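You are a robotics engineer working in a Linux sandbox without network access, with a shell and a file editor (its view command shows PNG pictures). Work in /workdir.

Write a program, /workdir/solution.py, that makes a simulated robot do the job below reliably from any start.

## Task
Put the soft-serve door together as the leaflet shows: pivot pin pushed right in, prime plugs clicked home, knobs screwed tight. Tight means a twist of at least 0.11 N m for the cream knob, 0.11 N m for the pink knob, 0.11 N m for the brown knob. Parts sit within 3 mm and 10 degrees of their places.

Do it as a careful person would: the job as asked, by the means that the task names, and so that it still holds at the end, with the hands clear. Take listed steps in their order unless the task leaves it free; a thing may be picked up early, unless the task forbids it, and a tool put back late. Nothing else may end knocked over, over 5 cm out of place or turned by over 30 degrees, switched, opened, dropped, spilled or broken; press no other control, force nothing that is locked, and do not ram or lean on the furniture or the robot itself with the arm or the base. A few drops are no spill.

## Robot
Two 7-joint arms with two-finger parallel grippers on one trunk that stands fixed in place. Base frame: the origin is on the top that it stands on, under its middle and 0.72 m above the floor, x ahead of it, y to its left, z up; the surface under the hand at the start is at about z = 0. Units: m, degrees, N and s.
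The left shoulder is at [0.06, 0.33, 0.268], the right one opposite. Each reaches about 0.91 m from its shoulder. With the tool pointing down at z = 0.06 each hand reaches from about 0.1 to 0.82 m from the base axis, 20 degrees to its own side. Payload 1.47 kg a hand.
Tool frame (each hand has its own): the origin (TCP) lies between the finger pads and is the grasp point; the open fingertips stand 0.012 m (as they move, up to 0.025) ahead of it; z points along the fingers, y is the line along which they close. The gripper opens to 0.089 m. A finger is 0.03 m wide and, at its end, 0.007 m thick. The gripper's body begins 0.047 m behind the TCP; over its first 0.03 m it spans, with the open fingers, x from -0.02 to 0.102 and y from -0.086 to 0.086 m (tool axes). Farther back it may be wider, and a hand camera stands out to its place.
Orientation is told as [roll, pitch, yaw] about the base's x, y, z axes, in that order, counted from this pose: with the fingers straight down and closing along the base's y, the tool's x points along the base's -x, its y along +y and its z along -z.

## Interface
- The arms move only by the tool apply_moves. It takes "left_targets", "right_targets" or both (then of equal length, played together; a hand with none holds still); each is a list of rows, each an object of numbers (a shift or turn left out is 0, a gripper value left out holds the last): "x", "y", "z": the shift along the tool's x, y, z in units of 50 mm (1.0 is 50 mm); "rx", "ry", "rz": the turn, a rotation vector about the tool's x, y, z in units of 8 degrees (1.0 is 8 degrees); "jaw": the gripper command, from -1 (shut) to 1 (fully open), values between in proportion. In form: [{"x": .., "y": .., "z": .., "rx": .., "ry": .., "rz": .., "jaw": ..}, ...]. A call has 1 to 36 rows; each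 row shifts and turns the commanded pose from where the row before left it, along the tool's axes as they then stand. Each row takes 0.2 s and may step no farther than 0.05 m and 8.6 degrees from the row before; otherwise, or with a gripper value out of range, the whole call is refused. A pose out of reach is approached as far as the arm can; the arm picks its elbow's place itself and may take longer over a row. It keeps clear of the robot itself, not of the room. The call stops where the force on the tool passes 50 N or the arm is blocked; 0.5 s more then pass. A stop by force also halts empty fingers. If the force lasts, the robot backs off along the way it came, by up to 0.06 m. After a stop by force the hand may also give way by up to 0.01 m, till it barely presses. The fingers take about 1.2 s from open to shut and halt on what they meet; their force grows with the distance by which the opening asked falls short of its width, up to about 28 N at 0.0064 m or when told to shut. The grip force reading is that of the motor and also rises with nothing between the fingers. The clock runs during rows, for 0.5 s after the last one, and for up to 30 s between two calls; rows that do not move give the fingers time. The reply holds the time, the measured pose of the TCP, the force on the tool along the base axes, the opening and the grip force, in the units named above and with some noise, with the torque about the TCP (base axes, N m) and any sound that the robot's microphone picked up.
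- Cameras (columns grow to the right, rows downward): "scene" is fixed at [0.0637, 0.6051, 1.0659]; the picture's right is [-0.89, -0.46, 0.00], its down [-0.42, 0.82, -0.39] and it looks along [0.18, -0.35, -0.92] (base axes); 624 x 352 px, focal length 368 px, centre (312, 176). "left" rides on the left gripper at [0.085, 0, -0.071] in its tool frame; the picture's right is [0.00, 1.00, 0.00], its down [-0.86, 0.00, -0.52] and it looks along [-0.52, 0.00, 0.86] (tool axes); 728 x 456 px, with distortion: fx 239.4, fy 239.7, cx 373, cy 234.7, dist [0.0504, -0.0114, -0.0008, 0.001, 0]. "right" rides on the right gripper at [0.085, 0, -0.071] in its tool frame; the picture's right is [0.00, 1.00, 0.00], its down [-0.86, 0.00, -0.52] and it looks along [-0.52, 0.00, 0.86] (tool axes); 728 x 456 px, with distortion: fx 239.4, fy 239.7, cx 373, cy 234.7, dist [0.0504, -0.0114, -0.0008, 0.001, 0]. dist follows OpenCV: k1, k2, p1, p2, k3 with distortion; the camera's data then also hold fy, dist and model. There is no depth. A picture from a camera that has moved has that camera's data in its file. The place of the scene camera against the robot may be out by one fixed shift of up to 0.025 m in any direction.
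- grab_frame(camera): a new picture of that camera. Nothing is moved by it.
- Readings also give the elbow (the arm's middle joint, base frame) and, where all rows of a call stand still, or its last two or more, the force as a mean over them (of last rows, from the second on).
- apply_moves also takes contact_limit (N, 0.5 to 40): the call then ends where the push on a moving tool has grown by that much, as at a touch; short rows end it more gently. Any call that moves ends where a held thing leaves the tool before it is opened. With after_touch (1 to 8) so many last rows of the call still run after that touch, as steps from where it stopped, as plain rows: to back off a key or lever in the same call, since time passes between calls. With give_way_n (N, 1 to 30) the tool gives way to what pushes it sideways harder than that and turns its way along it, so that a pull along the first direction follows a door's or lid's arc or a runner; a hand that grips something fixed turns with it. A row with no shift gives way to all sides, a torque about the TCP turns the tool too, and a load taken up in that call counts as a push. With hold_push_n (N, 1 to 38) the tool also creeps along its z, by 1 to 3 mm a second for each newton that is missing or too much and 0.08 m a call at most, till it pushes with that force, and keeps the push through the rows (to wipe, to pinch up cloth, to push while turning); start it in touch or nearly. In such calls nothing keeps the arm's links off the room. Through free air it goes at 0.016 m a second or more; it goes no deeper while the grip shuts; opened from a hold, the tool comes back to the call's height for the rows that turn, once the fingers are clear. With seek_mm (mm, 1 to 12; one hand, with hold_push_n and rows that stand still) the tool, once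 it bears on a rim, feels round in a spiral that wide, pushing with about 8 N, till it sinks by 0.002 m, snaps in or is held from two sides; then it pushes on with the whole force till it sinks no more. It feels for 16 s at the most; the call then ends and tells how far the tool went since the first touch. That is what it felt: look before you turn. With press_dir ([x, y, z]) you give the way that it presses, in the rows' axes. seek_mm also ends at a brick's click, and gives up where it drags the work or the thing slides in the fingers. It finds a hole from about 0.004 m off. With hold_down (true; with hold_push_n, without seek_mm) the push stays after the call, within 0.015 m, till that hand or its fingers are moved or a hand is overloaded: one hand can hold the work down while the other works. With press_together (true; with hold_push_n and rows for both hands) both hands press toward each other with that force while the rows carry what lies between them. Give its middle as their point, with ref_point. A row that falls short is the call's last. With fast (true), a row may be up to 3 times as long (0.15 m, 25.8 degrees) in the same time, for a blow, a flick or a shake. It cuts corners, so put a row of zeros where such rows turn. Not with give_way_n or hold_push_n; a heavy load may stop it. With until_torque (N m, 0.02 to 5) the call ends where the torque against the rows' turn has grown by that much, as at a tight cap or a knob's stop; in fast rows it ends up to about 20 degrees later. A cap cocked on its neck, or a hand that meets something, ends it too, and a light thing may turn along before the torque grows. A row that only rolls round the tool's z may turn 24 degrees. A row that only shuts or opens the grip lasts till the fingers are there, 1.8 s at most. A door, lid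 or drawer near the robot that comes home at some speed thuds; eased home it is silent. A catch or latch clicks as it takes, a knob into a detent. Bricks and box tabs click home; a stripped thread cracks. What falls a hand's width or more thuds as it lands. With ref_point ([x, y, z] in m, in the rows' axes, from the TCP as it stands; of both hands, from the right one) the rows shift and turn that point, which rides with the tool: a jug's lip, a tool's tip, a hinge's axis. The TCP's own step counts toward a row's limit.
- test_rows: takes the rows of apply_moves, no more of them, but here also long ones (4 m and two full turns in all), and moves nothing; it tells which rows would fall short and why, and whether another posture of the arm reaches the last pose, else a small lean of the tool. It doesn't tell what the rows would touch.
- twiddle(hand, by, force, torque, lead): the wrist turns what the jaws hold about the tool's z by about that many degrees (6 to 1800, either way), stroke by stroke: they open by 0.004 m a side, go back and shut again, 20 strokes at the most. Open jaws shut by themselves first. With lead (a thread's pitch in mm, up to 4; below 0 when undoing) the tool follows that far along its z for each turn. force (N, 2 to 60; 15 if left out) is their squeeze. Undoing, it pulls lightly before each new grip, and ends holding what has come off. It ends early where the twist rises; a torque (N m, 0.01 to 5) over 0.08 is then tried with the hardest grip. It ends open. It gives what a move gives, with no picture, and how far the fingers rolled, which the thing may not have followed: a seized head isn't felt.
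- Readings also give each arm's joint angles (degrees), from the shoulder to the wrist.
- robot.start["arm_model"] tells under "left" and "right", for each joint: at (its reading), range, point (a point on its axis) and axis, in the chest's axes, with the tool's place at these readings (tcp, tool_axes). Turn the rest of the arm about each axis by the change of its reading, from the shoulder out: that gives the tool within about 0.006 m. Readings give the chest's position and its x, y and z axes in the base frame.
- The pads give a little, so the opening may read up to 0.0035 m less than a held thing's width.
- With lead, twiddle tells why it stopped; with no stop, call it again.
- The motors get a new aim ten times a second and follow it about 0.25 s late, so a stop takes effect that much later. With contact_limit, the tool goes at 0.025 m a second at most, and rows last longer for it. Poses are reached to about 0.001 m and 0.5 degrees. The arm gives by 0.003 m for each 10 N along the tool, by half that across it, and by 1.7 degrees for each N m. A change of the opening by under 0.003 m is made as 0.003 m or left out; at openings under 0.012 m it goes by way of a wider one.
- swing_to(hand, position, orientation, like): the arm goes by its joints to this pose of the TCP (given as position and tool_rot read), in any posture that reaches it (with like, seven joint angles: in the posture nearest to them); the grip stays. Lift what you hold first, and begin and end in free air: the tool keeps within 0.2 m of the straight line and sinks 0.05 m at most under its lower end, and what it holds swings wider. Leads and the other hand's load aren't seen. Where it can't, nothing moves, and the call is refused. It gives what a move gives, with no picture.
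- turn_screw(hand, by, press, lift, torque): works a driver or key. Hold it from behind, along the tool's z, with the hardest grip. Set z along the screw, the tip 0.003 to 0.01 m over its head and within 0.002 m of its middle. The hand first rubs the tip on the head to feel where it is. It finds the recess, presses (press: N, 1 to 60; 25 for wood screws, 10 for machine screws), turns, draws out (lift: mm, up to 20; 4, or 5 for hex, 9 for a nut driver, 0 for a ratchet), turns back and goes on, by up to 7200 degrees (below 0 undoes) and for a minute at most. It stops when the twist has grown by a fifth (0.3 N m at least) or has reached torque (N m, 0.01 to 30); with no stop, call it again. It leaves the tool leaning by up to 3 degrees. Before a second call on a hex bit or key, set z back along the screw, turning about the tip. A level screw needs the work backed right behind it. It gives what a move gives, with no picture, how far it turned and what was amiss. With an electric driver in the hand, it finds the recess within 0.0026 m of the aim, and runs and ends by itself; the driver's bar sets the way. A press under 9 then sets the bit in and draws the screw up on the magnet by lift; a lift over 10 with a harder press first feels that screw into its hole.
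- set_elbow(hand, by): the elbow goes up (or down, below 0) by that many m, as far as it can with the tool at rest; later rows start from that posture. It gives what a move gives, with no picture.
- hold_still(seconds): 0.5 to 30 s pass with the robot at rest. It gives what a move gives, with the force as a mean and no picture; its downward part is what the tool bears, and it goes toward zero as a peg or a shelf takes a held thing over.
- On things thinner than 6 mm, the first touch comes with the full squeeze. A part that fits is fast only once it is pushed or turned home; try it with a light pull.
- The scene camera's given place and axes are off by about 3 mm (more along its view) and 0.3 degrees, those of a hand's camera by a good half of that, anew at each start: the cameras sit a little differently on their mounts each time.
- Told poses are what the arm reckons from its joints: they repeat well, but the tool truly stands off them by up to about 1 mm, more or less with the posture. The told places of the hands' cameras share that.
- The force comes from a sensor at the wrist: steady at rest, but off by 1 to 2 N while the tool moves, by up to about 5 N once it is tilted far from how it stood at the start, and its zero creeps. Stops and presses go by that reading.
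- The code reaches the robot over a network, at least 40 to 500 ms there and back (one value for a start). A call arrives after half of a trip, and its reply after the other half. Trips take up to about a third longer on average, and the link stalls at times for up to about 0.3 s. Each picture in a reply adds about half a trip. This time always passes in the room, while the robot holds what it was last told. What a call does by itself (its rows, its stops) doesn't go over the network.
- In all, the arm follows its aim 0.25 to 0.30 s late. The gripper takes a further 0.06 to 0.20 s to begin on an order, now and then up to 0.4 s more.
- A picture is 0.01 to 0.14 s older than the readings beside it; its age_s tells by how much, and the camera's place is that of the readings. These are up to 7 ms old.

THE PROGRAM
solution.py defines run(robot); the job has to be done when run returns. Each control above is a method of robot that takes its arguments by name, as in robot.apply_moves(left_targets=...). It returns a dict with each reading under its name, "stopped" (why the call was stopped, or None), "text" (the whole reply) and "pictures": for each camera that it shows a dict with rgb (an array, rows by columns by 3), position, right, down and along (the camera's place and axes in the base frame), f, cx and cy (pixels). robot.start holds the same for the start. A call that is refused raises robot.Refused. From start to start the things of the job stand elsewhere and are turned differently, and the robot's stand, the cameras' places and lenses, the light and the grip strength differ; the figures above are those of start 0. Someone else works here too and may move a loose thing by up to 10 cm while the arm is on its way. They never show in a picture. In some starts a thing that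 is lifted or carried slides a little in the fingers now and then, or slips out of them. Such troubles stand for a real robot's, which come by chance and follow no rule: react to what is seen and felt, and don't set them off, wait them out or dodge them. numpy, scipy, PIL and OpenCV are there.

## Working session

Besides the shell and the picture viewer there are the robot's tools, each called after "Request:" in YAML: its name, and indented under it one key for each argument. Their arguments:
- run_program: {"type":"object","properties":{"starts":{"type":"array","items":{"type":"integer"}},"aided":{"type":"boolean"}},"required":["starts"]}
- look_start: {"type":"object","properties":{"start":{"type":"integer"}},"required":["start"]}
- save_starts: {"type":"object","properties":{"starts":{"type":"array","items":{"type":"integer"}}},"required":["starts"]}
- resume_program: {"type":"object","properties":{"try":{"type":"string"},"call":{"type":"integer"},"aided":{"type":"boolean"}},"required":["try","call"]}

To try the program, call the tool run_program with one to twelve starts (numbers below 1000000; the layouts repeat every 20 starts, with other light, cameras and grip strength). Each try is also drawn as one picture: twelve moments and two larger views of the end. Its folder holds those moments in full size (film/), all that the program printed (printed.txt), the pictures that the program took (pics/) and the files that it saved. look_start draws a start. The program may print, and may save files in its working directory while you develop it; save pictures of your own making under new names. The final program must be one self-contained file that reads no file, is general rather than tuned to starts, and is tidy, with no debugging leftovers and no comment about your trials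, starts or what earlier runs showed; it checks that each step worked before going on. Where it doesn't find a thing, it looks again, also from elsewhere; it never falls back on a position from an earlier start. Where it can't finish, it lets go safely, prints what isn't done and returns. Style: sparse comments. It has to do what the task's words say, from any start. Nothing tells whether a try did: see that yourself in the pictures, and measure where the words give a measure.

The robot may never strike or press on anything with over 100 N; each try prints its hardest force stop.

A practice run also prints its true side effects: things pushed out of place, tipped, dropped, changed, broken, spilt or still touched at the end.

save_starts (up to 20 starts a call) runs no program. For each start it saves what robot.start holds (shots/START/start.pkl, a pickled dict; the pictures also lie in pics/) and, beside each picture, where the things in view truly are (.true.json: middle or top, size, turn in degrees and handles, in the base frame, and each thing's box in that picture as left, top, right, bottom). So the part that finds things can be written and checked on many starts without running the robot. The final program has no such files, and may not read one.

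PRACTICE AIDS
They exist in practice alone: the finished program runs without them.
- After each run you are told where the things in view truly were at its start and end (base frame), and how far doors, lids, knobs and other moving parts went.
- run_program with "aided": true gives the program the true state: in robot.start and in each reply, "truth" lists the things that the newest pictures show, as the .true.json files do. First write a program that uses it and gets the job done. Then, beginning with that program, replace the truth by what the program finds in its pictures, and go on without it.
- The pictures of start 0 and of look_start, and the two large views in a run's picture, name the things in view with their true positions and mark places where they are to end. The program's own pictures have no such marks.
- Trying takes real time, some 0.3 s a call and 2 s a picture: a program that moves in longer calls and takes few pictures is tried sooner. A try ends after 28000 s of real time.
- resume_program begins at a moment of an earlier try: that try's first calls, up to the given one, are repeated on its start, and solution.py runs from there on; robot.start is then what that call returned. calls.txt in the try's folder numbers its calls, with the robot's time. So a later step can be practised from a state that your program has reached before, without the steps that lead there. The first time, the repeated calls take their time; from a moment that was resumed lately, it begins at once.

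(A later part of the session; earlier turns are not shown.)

```bash
cd /workdir && ls dev tmp runs | head -120 && cat build.sh sm.sh
```

```text
dev:
debug.py
e1.py
e10.py
e11.py
e12.py
e13.py
e14.py
e15.py
e16.py
e2.py
e3.py
e4.py
e5.py
e6.py
e7.py
e8.py
e9.py
hand.py
hand0.py
head.py
job.py
job_v1.py
kin.py
lib0.py
models.py
vision.py

runs:
002_start14
003_start0
004_start0
005_start0
006_start0
007_start0
007_start1
007_start11
007_start12
007_start14
007_start19
007_start2
007_start5
007_start9
008_start0
009_start0
010_start0
011_start0
012_start0
013_start0
014_start1
014_start14
014_start5
014_start8
015_start0
016_start0
017_start8
018_start5
019_start14
020_start14
021_start1
021_start14
021_start19
021_start8
022_start0
022_start1
022_start14
022_start19
022_start2
022_start9
023_start2
024_start2
025_start2
025_start9
026_start1
026_start11
026_start19
026_start3

tmp:
a.png
b.png
cam.py
door.pkl
door.py
door2.pkl
door2.py
fing.pkl
fing.py
off.py
on.py
p1.txt
p2.txt
plan.py
racks.py
sc0.png
sc1.png
t.py
t10.py
t11.py
t2.py
t3.py
t4.py
t5.py
t6.py
t7.py
t8.py
t9.py
tab.py
v.py
vision_new.py
#!/bin/bash
cd /workdir; ./mk.sh head.py debug.py vision.py models.py hand.py job.py; python3 -m pyflakes solution.py 2>/dev/null | head; python3 -c "import ast;ast.parse(open('solution.py').read())"
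#!/bin/bash
# one line per part: sm.sh 021_start8
grep -E '^[0-9]+ (PART|GRIP|HELD|SLIDE|LEFT|SEEK|STANDS|YAW|RED|TOUCH|REFUSED|PUSHED|PRESSED|TIGHT|TROUBLE|NOTE)' /workdir/runs/$1/log.txt | sed -E 's/array//g; s/np.float64//g; s/[][(),]//g; s/ +/ /g; s/\. / /g; s/-0 /0 /g; s/^[0-9]+ //; s/HELD high/H/; s/GRIP 0 0 0 [0-9.]+ 0 [0-9.]+ *//; s/^LEFT/L/; s/^STANDS/S/; s/ None//; s/\.0 / /g' | awk '/^PART/{printf "\n%s %s:",substr($2,1,1),$3; next} {printf "%s|",$0}' | cut -c1-${W:-300}; echo
```

```bash
cd /workdir && cat dev/job.py
```

```text
@dataclass
class Kind:
    """How one sort of part is handled. Lengths in mm, along the part's axis from its leading end."""
    shape: Shape
    length: float
    width: float     # between the fingers
    spread: float    # opening that clears it
    tips: float      # where the fingertips go
    sunk: float      # depth in the rack
    entry: float     # depth in the door
    shorts: range    # how far from its seat it may be let go on purpose
    slack: float     # how much earlier it may stop and still be well inside
    push: float      # N
    symmetry: float  # degrees after which it looks the same; 0 for round
    spins: tuple     # turns of the hand about the part's axis
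    leans: tuple = (0, 6, 11, 16, 21, 27, -8, -16, -24)
    tilts: tuple = (0,)


ANY = (0, 30, -30, 60, -60, 90, -90, 135, -135, 180)
KINDS = {
    'seal': Kind(SEAL, 4, 20, 42, -4, 5, 12, range(7, 16), 3, 5, 0, (0, 15, -15, 180, 165, -165), (0, 8, -8, 15, -15), (0, 5, -5, 9, -9)),
    'liner': Kind(LINER, 90, 34, 46, 81.6, 35, 79, range(1), 36, 9, 0, ANY),
    'valve': Kind(VALVE, 82, 25, 35, 68, 35, 55, range(10), 25, 6, 180, (0, 30, -30, 50, -50, 70, -70, 180, 150, -150)),
    'lever': Kind(LEVER, 71, 11, 24, 27, 9, 21, range(1), 1.5, 4, 360, (0, 30, -30, 60, -60)),
    'pin': Kind(PIN, 174, 6, 22, 103, 12, 154, range(69, 70), 10, 5, 0, (0, 8, -8, 16, -16, 24, -24), (0,)),
    'card': Kind(CARD, 60, 3, 20, 42, 20, 12, range(1), 8, 4, 360, (-90, 90)),
    'plug': Kind(PLUG, 40, 18, 30, 25, 23, 22, range(12, 13), 4, 12, 0, ANY),
    'knob': Kind(KNOB, 48, 26, 40, 24, 12, 6, range(1), 2, 4, 0, ANY),
}
ALONG_Y = pose(turn=(90, 0, 0))
TWIST = 0.16
THREAD = 6


class Stand:
    """The door or a rack, with the parts that are on it."""

    def __init__(self, name, shape, plate=None):
        self.name, self.shape, self.plate = name, shape, plate
        self.frame = None
        self.parts = {}

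    def members(self, but=None):
        return [(self.shape, np.eye(4))] + [(part.kind.shape, place) for part, place in self.parts.items() if part is not but]


class Part:
    def __init__(self, name, rack, slot, seat):
        self.name, self.sort = name, name.split()[-1]
        self.kind = KINDS[self.sort]
        self.rack, self.slot, self.seat = rack, slot, seat
        rack.parts[self] = slot

    def grip(self, spin, lean, tilt):
        """The tool's pose in the part's frame."""
        if self.sort == 'pin':
            tips = inv(ALONG_Y) @ at(0, -self.kind.tips, -7, 90)
        else:
            tips = at(z=self.kind.tips + 8 * abs(np.sin(np.radians(lean))), yaw=180)
        return at(yaw=spin) @ tips @ DOWN @ pose(turn=(tilt, -lean, 0)) @ at(z=-reach_of_tips(self.kind.width))

    def seats(self, spin):
        """The part's places in the door that are as good as each other, the handiest for this spin first."""
        step = self.kind.symmetry
        turns = [step * round(-spin / step)] if step else [other - spin for other in self.kind.spins]
        return [self.seat @ at(yaw=turn) for turn in turns]


class Job:
    def __init__(self, robot):
        self.robot = robot
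        self.hand = self.spare = None
        self.door = Stand('door', DOOR)
        seals = Stand('seal rack', SEAL_RACK, (-30, 30, -85, 85, 11))
        valves = Stand('valve rack', VALVE_RACK, (-75, 85, -85, 85, 41.6))
        levers = Stand('lever rack', LEVER_RACK, (-70, 140, -90, 90, 15))
        self.racks = seals, valves, levers
        rows = {'left': 55, 'middle': 0, 'right': -55}.items()
        self.todo = [Part(f'{side} seal', seals, at(0, y, 19), at(0, y, 122)) for side, y in rows]
        self.todo += [Part(f'{side} liner', valves, at(55, y, 7), at(0, y, 46)) for side, y in rows]
        self.todo += [Part(f'{side} valve', valves, at(0, y, 7), at(0, y, 81)) for side, y in rows]
        self.todo += [Part(f'{side} lever', levers, at(0, y, 6), at(-32.3, y, 137.5)) for side, y in rows]
        self.todo += [Part('pivot pin', levers, at(125, 84, 32.5) @ ALONG_Y, at(-32.3, 74, 147.7) @ ALONG_Y)]
        self.todo += [Part(f'{name} card', levers, at(-55, y0, 15), at(42.4, y, 122)) for name, y0, y in (('vanilla', -40, 55), ('chocolate', 40, -55))]
        self.todo += [Part(f'{side} plug', valves, at(-50, 28 * s, 19), at(2, 102 * s, 103)) for side, s in (('left', 1), ('right', -1))]
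        self.todo += [Part(f'{name} knob', levers, at(70, y0, 15), at(-32.3, y, 203)) for name, y0, y in (('cream', 0, 55), ('pink', -55, 0), ('brown', 55, -55))]

    def bodies(self, but=None):
        """All that is known to stand on the table, except for one stand or part."""
        stands = [s for s in (self.door, *self.racks) if s is not but and s.frame is not None]
        return [body for stand in stands for body in placed(stand.members(but), stand.frame)]

    def find(self, stand, views, middle, span, yaws):
        members, others, found = stand.members(), self.bodies(stand), []
        for _, guess in locate(views, members, middle, span, yaws, stand.plate):
            frame = fit(views, members, guess, (10, 10, 2, 0.05, 0.05, 5), others)[0]
            found.append((*support(views, placed(members, frame), others), frame))
        share, count, frame = max(found, key=lambda f: f[0])
        log('FIND', stand.name, flat(frame), [(round(f[0], 2), f[1]) for f in found])  # dev
        if share > 0.45 and count > 80:
            stand.frame = frame
            return True
        return False

    def survey(self):
        hands = [Hand(self.robot, side) for side in ('left', 'right')]
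        views = []
        for hand in sorted(hands, key=lambda h: abs(h.pose[1, 3])):
            hand.travel(at(320, 300 * np.sign(hand.base[1]), 360, 180) @ DOWN)
            views.append(hand.look())
        if not self.find(self.door, views, (0.27, 0), (0.15, 0.5), np.arange(-40, 41, 2)):
            raise Trouble('the door was not found')
        self.spare, self.hand = sorted(hands, key=lambda h: h.base[1] * self.door.frame[1, 3])
        self.spare.travel(at(300, 500 * np.sign(self.spare.base[1]), 360, 180) @ DOWN)
        for rack in self.racks:
            if not self.find(rack, views, (0.25, self.door.frame[1, 3]), (0.25, 0.5), np.arange(-90, 90, 3)):
                raise Trouble(f'the {rack.name} was not found')
        self.calibrate()

    def calibrate(self):
        hand, door, views = self.hand, self.door, []
        for yaw in (120, 180, 240):
            goal = door.frame @ at(5, 0, 230, yaw) @ DOWN
            hand.move(goal) if views else hand.travel(goal)
            views.append(hand.look())
        door.frame, hand.trim = fit(views, door.members(), lifted_to(door.frame, 0), (5, 5, 0.7, 0.02, 0.02, 2),
                                    reaches=(8, 5, 3, 2, 1.5), trim_sigma=(1.7, 1.7, 1.7, 0.17, 0.17, 0.17))
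        log('CAL', flat(door.frame), apart(np.eye(4), hand.trim).round(2).tolist(), support(views, placed(door.members(), door.frame)))  # dev
        tag('cal', frame=door.frame)  # dev

    def room(self, tool, part):
        """The gap (mm) that the hand keeps when it comes down to this pose; the fingers may go closer than the rest."""
        fingers, body = [np.vstack(points) for points in zip(hand_outline(part.kind.width), hand_outline(part.kind.spread))]
        gaps = [99]
        for shape, T in self.bodies(part):
            if np.linalg.norm(T[:2, 3] - tool[:2, 3]) < 0.3:
                gaps += [k * shape.gap(carry(inv(T) @ tool, points), T[2, 2] > 0.9) for k, points in ((4, fingers), (1, body))]
        return min(gaps)

    def release(self, part, grip, spin):
        """A seat for the part and how far short of it to let go, or None if this grip can't serve at the door."""
        for seat in part.seats(spin):
            if all(self.hand.reaches(self.door.frame @ seat @ at(z=mm) @ grip) for mm in (part.kind.shorts[0], part.kind.entry + 10)):
                for short in part.kind.shorts:
                    if self.room(self.door.frame @ seat @ at(z=short) @ grip, part) > 3:
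                        return seat, short

    def plans(self, part):
        """The grips that have room and are in reach at the rack and at the door, best first, each with its release."""
        kind, options = part.kind, []
        for spin, lean, tilt in product(kind.spins, kind.leans, kind.tilts):
            take = part.rack.frame @ part.slot @ part.grip(spin, lean, tilt)
            room = self.room(take, part)
            wrist = np.linalg.norm(carry(take, (0, 0, -0.25))[:2] - self.spare.base) / MM
            if room > 2:
                cost = 0.08 * abs(spin) + abs(lean) + 2 * abs(tilt) + 5 * max(0, 6 - room) + 0.5 * max(0, 220 - wrist)
                options.append((cost, spin, lean, tilt, room))
        for _, spin, lean, tilt, room in sorted(options):
            grip = part.grip(spin, lean, tilt)
            release = self.hand.reaches(part.rack.frame @ part.slot @ grip) and self.release(part, grip, spin)
            if release:
                log('GRIP', np.array((spin, lean, tilt, room, apart(part.seat, release[0])[5], release[1])))  # dev
                yield grip, *release

    def refit(self, part):
        """Corrects the rack's pose from a new picture; tells whether it stands about where it stood."""
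        rack, view = part.rack, self.hand.look()
        others = self.bodies(rack)
        frame = fit([view], rack.members(), lifted_to(rack.frame, 0), (6, 6, 0.4, 0.02, 0.02, 3), others, (10, 7, 4, 3, 2, 1.5))[0]
        share = support([view], placed(rack.members(), frame), others)
        own = support([view], [(part.kind.shape, frame @ part.slot)], others + placed(rack.members(), frame))
        log('REFIT', apart(rack.frame, frame), np.round(share, 2).tolist(), np.round(own, 2).tolist(), 'at', flat(frame @ part.slot), truth(part.sort, (frame @ part.slot)[:3, 3]))  # dev
        tag('rack', part=part.name, frame=frame, slot=part.slot, present=[p.name for p in rack.parts])  # dev
        if share[0] > 0.4:
            rack.frame = frame
        return share[0] > 0.4

    def refind(self, rack):
        hand, views = self.hand, []
        x, y = rack.frame[:2, 3] / MM
        for spot in ((max(x + 60, 280), y), (320, y + 120), (320, y - 120)):
            if hand.travel(at(*spot, CRUISE, 180) @ DOWN):
                views.append(hand.look())
                tag('refind', rack=rack.name)  # dev
                if self.find(rack, views, rack.frame[:2, 3], (0.16, 0.16), heading(rack.frame) + np.arange(-60, 61, 3)):
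                    return
        raise Trouble(f'the {rack.name} was not found')

    def approach(self, part):
        """Brings the open fingers round the part. Gives the plan's release, or None if the rack was moved."""
        hand, touches = self.hand, 0
        for grip, *release in self.plans(part):
            def over(mm):
                return raised(part.rack.frame @ part.slot @ grip, mm)

            high = max(60, 145 - height(over(0)))
            if not hand.travel(over(high)):
                continue
            hand.jaws(part.kind.spread)
            for up, down in ((high, 25), (25, 0)):
                if not self.refit(part):
                    self.refind(part.rack)
                    return None
                if not (hand.move(over(up), contact_limit=4) and hand.can_move(over(0)) and hand.move(over(down), contact_limit=4)):
                    log('TOUCH')  # dev
                    touches += bool(hand.stopped)
                    break
            else:
                return release
            if touches > 3:
                raise Trouble('something is in the way')
        raise Trouble('it is out of reach')

    def pick(self, part):
        hand, kind = self.hand, part.kind
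        release = next(filter(None, (self.approach(part) for _ in range(4))), None)
        if not release:
            raise Trouble('its rack keeps moving')
        del part.rack.parts[part]
        hand.jaws(kind.width if part.sort == 'seal' else 0)
        if abs(hand.opening - kind.width) > 2.5:
            hand.jaws(kind.spread)
            raise Lost('the grip missed it')
        grip = inv(part.rack.frame @ part.slot) @ hand.pose
        hand.move(raised(hand.aim, kind.sunk + 8), contact_limit=12)
        return grip, *release

    def peek(self, part, grip, name, view=None):  # dev
        view or self.hand.look()  # dev
        T = self.hand.pose @ inv(grip)  # dev
        centre = carry(T, (15.5 * MM * (part.sort == 'lever'), 0, part.kind.length / 2 * MM))  # dev
        t = truth(part.sort, centre)  # dev
        if t and np.linalg.norm(t[0] - centre / MM) < 45:  # dev
            log('HELD', name, (self.hand.pose[:3, :3].T @ (t[0] - centre / MM)), round((t[1] + 90 - heading(T) + 180) % 360 - 180), t[2])  # dev
        tag(name, part=part.name, grip=grip, door=self.door.frame)  # dev

    def ring_offset(self, view, T):
        """Where the middle of the red ring near T lies in T's plane (mm)."""
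        grid = np.mgrid[-27:27.1:0.5, -24:24.1:0.5, 2:3].reshape(3, -1).T
        red = redness(view.sample(view.project(carry(T, grid * MM))))
        log('RED', round(red.sum() / 4), red @ grid[:, :2] / (red.sum() + 1e-9))  # dev
        if red.sum() / 4 < 150:
            raise Lost('it is not to be seen')
        return red @ grid[:, :2] / red.sum()

    def regrip(self, part, grip, views):
        """The grip as the pictures show it, as a part may slide in the fingers."""
        shape, tool = part.kind.shape, views[0].tool
        if abs(self.hand.opening - part.kind.width) > 2.5:
            raise Lost('it is not in the fingers')
        T = tool @ inv(grip)
        if part.sort == 'seal':
            square = at(yaw=heading(grip))
            return inv(T @ square @ at(self.ring_offset(views[0], T @ square)[0]) @ inv(square)) @ tool
        if part.sort == 'card':
            return grip
        down = tool[:3, :3] @ (-tool[2, :3] * (1, 0, 1)) * MM
        pinch = tool @ at(z=17)
        slides = [(lambda mm: pose(down * mm) @ T, np.arange(-2, 25, 0.5)),
                  (lambda angle: pinch @ pose(turn=angle * Y) @ inv(pinch) @ T, np.arange(-14, 14.1, 0.5))]
        if part.kind.symmetry:
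            slides.append((lambda angle: T @ at(yaw=angle), np.arange(-24, 24.1, 0.5)))
        for _ in range(3):
            options = [(held_support(views, shape, T) + 0.03, T)]
            for moved, values in slides:
                scores = scan(views, shape, moved, values)
                if scores.max() > scores[np.abs(values) <= 2].max() + 0.08:
                    options.append((held_support(views, shape, moved(values[scores.argmax()])), moved(values[scores.argmax()])))
            best = max(options, key=lambda option: option[0])[1]
            if best is T:
                break
            log('SLIDE', apart(T, best), np.round([o[0] for o in options], 2).tolist())  # dev
            T = best
        return inv(T) @ tool

    def insert(self, part, grip, stand, place, short):
        """Carries the part to a place on a stand, sets it in and lets go. Gives the last grip."""
        hand, kind, frame = self.hand, part.kind, stand.frame
        axis, clear, slack = ((frame @ place)[:3, 2], kind.entry + 10, kind.slack) if stand is self.door else (Z, kind.sunk + 10, 4)

        def out(mm):
            return pose(axis * mm * MM) @ frame @ place @ grip

        def left():
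            return (hand.pose - out(short))[:3, 3] @ axis / MM

        for attempt in range(4):
            outward = out(clear)[:2, 3] - hand.base
            aside = lifted_to(at(*30 * outward / np.linalg.norm(outward)) @ out(clear), CRUISE)
            if not (hand.move(aside) if attempt else hand.travel(aside)):
                raise Trouble(f'the {stand.name} is out of reach')
            views = [hand.look()]
            tag('cruise', part=part.name)  # dev
            hand.move(raised(out(clear), 30))
            views.insert(0, hand.look())
            self.peek(part, grip, 'high', views[0])  # dev
            grip = self.regrip(part, grip, views)
            hand.move(out(clear), contact_limit=4)
            view = hand.look()
            others = self.bodies() + [(kind.shape, view.tool @ inv(grip))]
            frame = fit([view], [(stand.shape, np.eye(4))], stand.frame, (0.7, 0.7, 0.2, 0.02, 0.02, 0.2), others, (3, 2, 1.5))[0]
            hand.move(out(clear - 4), contact_limit=4)
            hand.move(out(short or -3), 2, contact_limit=kind.push)
            before = np.inf
            log('LEFT', round(left(), 1))  # dev
            while slack < left() < before - 1 and (attempt or part.sort not in ('seal', 'pin')):
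                before = left()
                hand.seek(-axis, kind.push)
                log('SEEK', round(left(), 1))  # dev
            if left() <= slack:
                if part.sort == 'card':
                    hand.move(raised(hand.aim, 0.7))
                hand.jaws(kind.spread - 2)
                stand.parts[part] = place
                return grip
            self.peek(part, grip, 'stuck')  # dev
            hand.move(out(clear), contact_limit=15)
            hand.move(raised(hand.aim, 30))
        raise Stuck(grip)

    def above(self, part, mm):
        """The tool upright over the part in the door, this far above its top."""
        x, y, z = carry(self.door.parts[part], (0, 0, part.kind.length * MM)) / MM
        return self.door.frame @ at(x, y, z + mm, 180) @ DOWN

    def push_pin(self, part, grip):
        hand = self.hand
        home = self.door.frame @ self.door.parts[part] @ at(z=part.kind.length + 15.5 - part.kind.tips) @ grip
        behind = home @ at(part.kind.shorts[0] + part.kind.slack + 11)
        hand.move(hand.aim @ at(z=-38))
        hand.move(behind @ at(z=-38))
        hand.jaws(0)
        hand.move(behind, contact_limit=4)
        for force in (12, 20):
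            hand.move(home @ at(-14), 3, contact_limit=force)
            log('PUSHED', apart(home, hand.pose))  # dev
            if apart(home, hand.pose)[0] < 2:
                break
        hand.move(hand.aim @ at(10))

    def press(self, part, rise, force):
        """Presses a part that stands this much too high down with the shut fingers; tells whether it clicked."""
        hand, touch = self.hand, reach_of_tips(0)
        hand.move(self.above(part, touch + rise + 20))
        hand.jaws(0)
        hand.move(self.above(part, touch + rise + 4), contact_limit=4)
        hand.move(self.above(part, touch - 0.7 * force), 1.5, contact_limit=force)
        log('PRESSED', apart(self.above(part, touch), hand.pose)[:3], 'snap' in hand.text)  # dev
        clicked = 'snap' in hand.text
        hand.move(self.above(part, touch + rise + 10))
        return clicked

    def turn_valve(self, part, yaw):
        hand, half = self.hand, at(yaw=np.clip(yaw, -20, 20) / 2)
        hand.jaws(part.kind.spread)
        hand.move(self.above(part, 35) @ inv(half))
        if hand.move(self.above(part, 14) @ inv(half), contact_limit=4):
            hand.jaws(0)
            hand.move(self.above(part, 14) @ half)
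            hand.jaws(part.kind.spread)

    def tighten(self, part):
        """Screws a knob down in short strokes that keep the camera clear of the arm."""
        hand, turned = self.hand, 0
        self.door.parts[part] = raised(self.door.parts[part], -THREAD)
        level = self.above(part, part.kind.tips + reach_of_tips(part.kind.width) - part.kind.length)
        outward = level[:2, 3] - hand.base
        start = level @ at(yaw=heading(level) - np.degrees(np.arctan2(outward[1], outward[0])) - 65)
        while turned < 360 * (THREAD + 4):
            hand.move(raised(start, max(0, THREAD - turned / 360)), contact_limit=10)
            reply = self.robot.twiddle(hand=hand.side, by=130, lead=1.0, torque=TWIST)
            hand.note(reply)
            hand.aim = hand.pose
            if hand.opening < part.kind.width + 4:
                hand.jaws(part.kind.spread - 2)
            if 'rose to the torque' in (reply['stopped'] or ''):
                log('TIGHT', turned)  # dev
                return
            turned += 130
        raise Trouble('it does not come tight')

    def standing(self, part, view, T):
        """How far out along its axis (mm) the part stands from the pose T."""
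        values = np.arange(-3, 20 if part.sort == 'lever' else 45, 0.5)
        scores = scan([view], part.kind.shape, lambda mm: T @ at(z=mm), values, self.bodies(part))
        log('STANDS', values[scores.argmax()], round(scores.max(), 2), round(scores[values < 3].max(), 2), truth(part.sort, (T @ at(z=30))[:3, 3]))  # dev
        if scores.max() < 0.42:
            raise Lost('it is not to be seen')
        return values[scores.argmax()] * (scores.max() > scores[values < 3].max() + 0.05)

    def valve_yaw(self, part, view, T):
        values, others = np.arange(-40, 40.1, 1), self.bodies(part)
        yaw = values[scan([view], VALVE, lambda angle: T @ at(yaw=angle), values, others).argmax()]
        return apart(T, fit([view], [(VALVE, np.eye(4))], T @ at(yaw=yaw), (0.7, 0.7, 0.5, 0.05, 0.05, 3), others, (3, 2, 1.5))[0])[5]

    def settle(self, part):
        """Looks at the part in the door and brings it right home."""
        hand = self.hand
        for _ in range(4):
            hand.move(lifted_to(hand.aim, height(self.above(part, 75))))
            hand.move(self.above(part, 75))
            view, T = hand.look(), self.door.frame @ self.door.parts[part]
            tag('done', part=part.name, door=self.door.frame, seat=self.door.parts[part])  # dev
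            if part.sort == 'seal':
                if np.linalg.norm(self.ring_offset(view, T)) > 5:
                    raise Lost('it lies beside its seat')
                return
            rise = self.standing(part, view, T)
            if rise > 2.9 and part.sort in ('lever', 'knob', 'pin'):
                raise Trouble('it is not right in')
            if rise > 2.9:
                self.press(part, rise, 40 if part.sort == 'plug' else 12)
                continue
            yaw = self.valve_yaw(part, view, T) if part.sort == 'valve' else 0
            log('YAW', round(yaw, 1)) if yaw else 0  # dev
            if abs(yaw) < 2.2:
                return
            self.turn_valve(part, yaw)
        raise Trouble('it does not go home')

    def recover(self, part):
        """Looks for a lost part, first in its rack."""
        hand = self.hand
        for stand in (self.door, *self.racks):
            stand.parts.pop(part, None)
        grip = next(self.plans(part))[0]
        T = part.rack.frame @ part.slot
        if hand.travel(raised(T @ grip, 60)):
            hand.jaws(part.kind.spread)
            view = hand.look()
            tag('recover', part=part.name)  # dev
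            if abs(self.ring_offset(view, T)[0] if part.sort == 'seal' else self.standing(part, view, T)) < 3:
                part.rack.parts[part] = part.slot
                return
        raise Trouble('it was not found again')

    def fit_part(self, part):
        for _ in range(4):
            try:
                grip, seat, short = self.pick(part)
                grip = self.insert(part, grip, self.door, seat, short)
                if part.sort == 'pin':
                    self.push_pin(part, grip)
                elif part.sort == 'plug':
                    self.press(part, 16, 40)
                elif part.sort == 'knob':
                    self.tighten(part)
                return self.settle(part)
            except Stuck as stuck:
                log('NOTE stuck')  # dev
                self.insert(part, stuck.args[0], part.rack, part.slot, 0)
            except Lost as lost:
                log('NOTE', lost)  # dev
                self.recover(part)
        raise Trouble('all attempts failed')


def run(robot):
    job = Job(robot)
    job.survey()
    for part in job.todo:
        log('PART', part.name)
        try:
            job.fit_part(part)
        except (Trouble, robot.Refused) as trouble:
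            log('TROUBLE', part.name, trouble)
            print('TROUBLE', part.name, trouble)
            job.hand.look(); tag('trouble', part=part.name)
            job.hand.travel(job.door.frame @ at(60, 0, 360, 180) @ DOWN)
            job.hand.look(); tag('trouble', part=part.name)
            return
```

```bash
cd /workdir && cat dev/head.py dev/debug.py dev/hand.py
```

```text
from dataclasses import dataclass
from itertools import permutations, product

import cv2
import numpy as np
from scipy.spatial.transform import Rotation

import builtins, pickle, sys
np.set_printoptions(precision=1, suppress=True, linewidth=200)
_log = open('log.txt', 'w'); REC = []; STATE = dict(clock=0, truth=None)
def log(*a):
    builtins.print(f"{STATE['clock']:.0f}", *a, file=_log); _log.flush()
def brief(T):
    return np.r_[T[:3, 3] / MM, Rotation.from_matrix((T @ DOWN)[:3, :3]).as_euler('xyz', degrees=True)]
def flat(T): return np.r_[T[:3, 3] / MM, heading(T)]
def note(h, reply):
    STATE['clock'] = reply['clock']
    extra = [l for l in h.text.split('\n') if not l.startswith(('left_', 'right_', 'clock', 'chest', 'left joints', 'right joints', 'stops so far', 'head pan'))]
    f = sys._getframe(2); names = []
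    while f and len(names) < 3: names.append(f.f_code.co_name); f = f.f_back
    log('   ', '<'.join(n for n in names if n != 'play'), brief(h.pose), 'w', round(h.opening, 1), reply[h.side + '_grip_force'], 'F', reply[h.side + '_force'], 'q', np.round(reply[h.side + '_joint angles']).astype(int), ' | '.join(extra).replace('the force on the tool changed by as much as was asked; the commanded pose now lies on the row\'s line, as far along as the tool got', 'CONTACT')[:300])
def seen(h, reply):
    STATE['truth'] = reply.get('truth')
    REC.append(dict(side=h.side, tcp=h.pose[:3, 3].copy(), opening=h.opening, trim=h.trim.copy(), truth=reply.get('truth'), clock=STATE['clock'], tag=None))
    log('    picture', len(REC) - 1)
def tag(name, **k):
    REC[-1].update(tag=name, **k); pickle.dump(REC, open('rec.pkl', 'wb'))
def truth(word, near):
    c = [t for t in STATE['truth'] or [] if word in t['name']]
    if not c: return None
    t = min(c, key=lambda t: np.linalg.norm(np.array(t['centre']) - near))
    return np.array(t['centre']) * 1000, t['yaw'], t['tilt']


class Trouble(Exception):
    """A step did not go as planned."""


class Lost(Trouble):
    """A part is not where it should be."""


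class Stuck(Trouble):
    """The part in the fingers does not go in."""


class Hand:
    """One arm with its gripper and camera."""

    def __init__(self, robot, side):
        self.robot, self.side = robot, side
        model = robot.start['arm_model'][side]
        chest = np.array(robot.start['chest position'])
        self.zero, self.limits = np.array(model['at']), np.array(model['range'])
        self.pivots = np.array(model['point']) + chest
        self.axes = np.array(model['axis']) / np.linalg.norm(model['axis'], axis=1)[:, None]
        self.rest = pose(np.array(model['tcp']) + chest)
        self.rest[:3, :3] = np.array(model['tool_axes']).T
        self.base = self.pivots[0, :2]
        self.trim = np.eye(4)
        self.note(robot.start)
        self.aim = self.pose

    def note(self, reply):
        self.pose = pose(reply[self.side + '_position'])
        self.pose[:3, :3] = Rotation.from_euler('xyz', reply[self.side + '_tool_rot'], degrees=True).as_matrix() @ DOWN[:3, :3]
        self.opening = reply[self.side + '_opening'] / MM
        self.stopped, self.text = reply.get('stopped'), reply.get('text', '')
        note(self, reply)  # dev
        if self.stopped and 'left the tool' in self.stopped:
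            self.aim = self.pose
            raise Lost('it slipped out of the fingers')

    def chain(self, joints):
        T, points, axes = np.eye(4), [], []
        for p, a, angle in zip(self.pivots, self.axes, joints - self.zero):
            points.append(carry(T, p))
            axes.append(T[:3, :3] @ a)
            T = T @ pose(p, a * angle) @ pose(-p)
        return T @ self.rest, np.array(points), np.array(axes)

    def posture(self, goal):
        """Joint angles that reach the goal with the elbow upright."""
        out = goal[:2, 3] - self.base
        q = np.array([np.degrees(np.arctan2(out[1], out[0])) * self.axes[0, 2], -10, 0, 110, 0, 80, 0.0])
        q[6] = apart(self.chain(q)[0], goal)[3:] @ (self.rest[:3, :3].T @ self.axes[6])
        free = [0, 1, 3, 4, 5, 6]
        for _ in range(60):
            T, points, axes = self.chain(q)
            miss = np.r_[goal[:3, 3] - T[:3, 3], 0.3 * T[:3, :3] @ np.radians(apart(T, goal)[3:])]
            if np.linalg.norm(miss) < 2e-4:
                break
            J = np.vstack([np.cross(axes, T[:3, 3] - points).T, 0.3 * axes.T])[:, free]
            step = np.degrees(np.linalg.solve(J.T @ J + 1e-4 * np.eye(6), J.T @ miss))
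            q[free] += step * min(1, 15 / np.abs(step).max())
        q[6] = (q[6] + 180) % 360 - 180
        return q

    def reaches(self, goal):
        q = self.posture(goal)
        margin = np.array([5, 5, 5, 2.5, 5, 5, 15])
        camera = carry(goal, (0.1, 0, -0.06))[:2]
        return (np.all((q > self.limits[:, 0] + margin) & (q < self.limits[:, 1] - margin))
                and np.abs(apart(self.chain(q)[0], goal)).max() < 1 and np.linalg.norm(camera - self.base) > 0.17)

    def swing(self, goal):
        angles = Rotation.from_matrix((goal @ DOWN)[:3, :3]).as_euler('xyz', degrees=True)
        try:
            self.note(self.robot.swing_to(hand=self.side, position=goal[:3, 3].tolist(), orientation=angles.tolist(),
                                          like=self.posture(goal).tolist()))
        except self.robot.Refused:
            log('REFUSED', brief(goal))  # dev
            return False
        self.aim = self.pose if self.stopped else goal
        return not self.stopped

    def rows(self, goal, step=45):
        way = apart(self.aim, goal)
        n = min(36, int(max(np.linalg.norm(way[:3]) / step, np.linalg.norm(way[3:]) / 8)) + 1)
        poses = [self.aim @ nudge(way * i / n) for i in range(n + 1)]
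        return [dict(zip(('x', 'y', 'z', 'rx', 'ry', 'rz'), (apart(a, b) / (50, 50, 50, 8, 8, 8)).tolist()))
                for a, b in zip(poses, poses[1:])]

    def play(self, rows, **options):
        self.note(self.robot.apply_moves(**{self.side + '_targets': rows}, **options))

    def can_move(self, goal):
        return 'fall short' not in self.robot.test_rows(**{self.side + '_targets': self.rows(goal)})['text']

    def move(self, goal, step=45, **options):
        """Goes in a straight line, by step mm a row at most; tells whether it got there."""
        start, way = self.aim, apart(self.aim, goal)
        self.play(self.rows(goal, step), **options)
        if not self.stopped and 'out of reach' not in self.text:
            self.aim = goal
            return True
        if "row's line" in self.text:
            self.aim = start @ nudge(way * (apart(start, self.pose)[:3] @ way[:3]) / max(way[:3] @ way[:3], 1e-6))
        else:
            self.aim = self.pose
        return False

    def seek(self, direction, push):
        """Feels round for the opening while pushing along a direction of the base frame."""
        self.play([{}] * 3, hold_push_n=push, seek_mm=3, press_dir=(self.aim[:3, :3].T @ direction).tolist())
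        self.aim = self.pose

    def rise(self):
        if height(self.aim) < CRUISE - 5:
            self.move(lifted_to(self.aim, CRUISE))

    def travel(self, goal):
        """Goes up, across and down to the goal; tells whether it got there."""
        self.rise()
        if not self.swing(lifted_to(goal, max(CRUISE, height(goal)))):
            return False
        return height(goal) >= CRUISE or (self.can_move(goal) and self.move(goal))

    def jaws(self, width):
        self.play([{'jaw': float(np.clip(width / 44.4 - 1, -1, 1))}])
        if self.stopped:
            self.aim = self.pose

    def look(self):
        reply = self.robot.grab_frame(camera=self.side)
        seen(self, reply)  # dev
        return View(reply['pictures'][self.side], self.pose[:3, 3], self.opening, self.trim)
```

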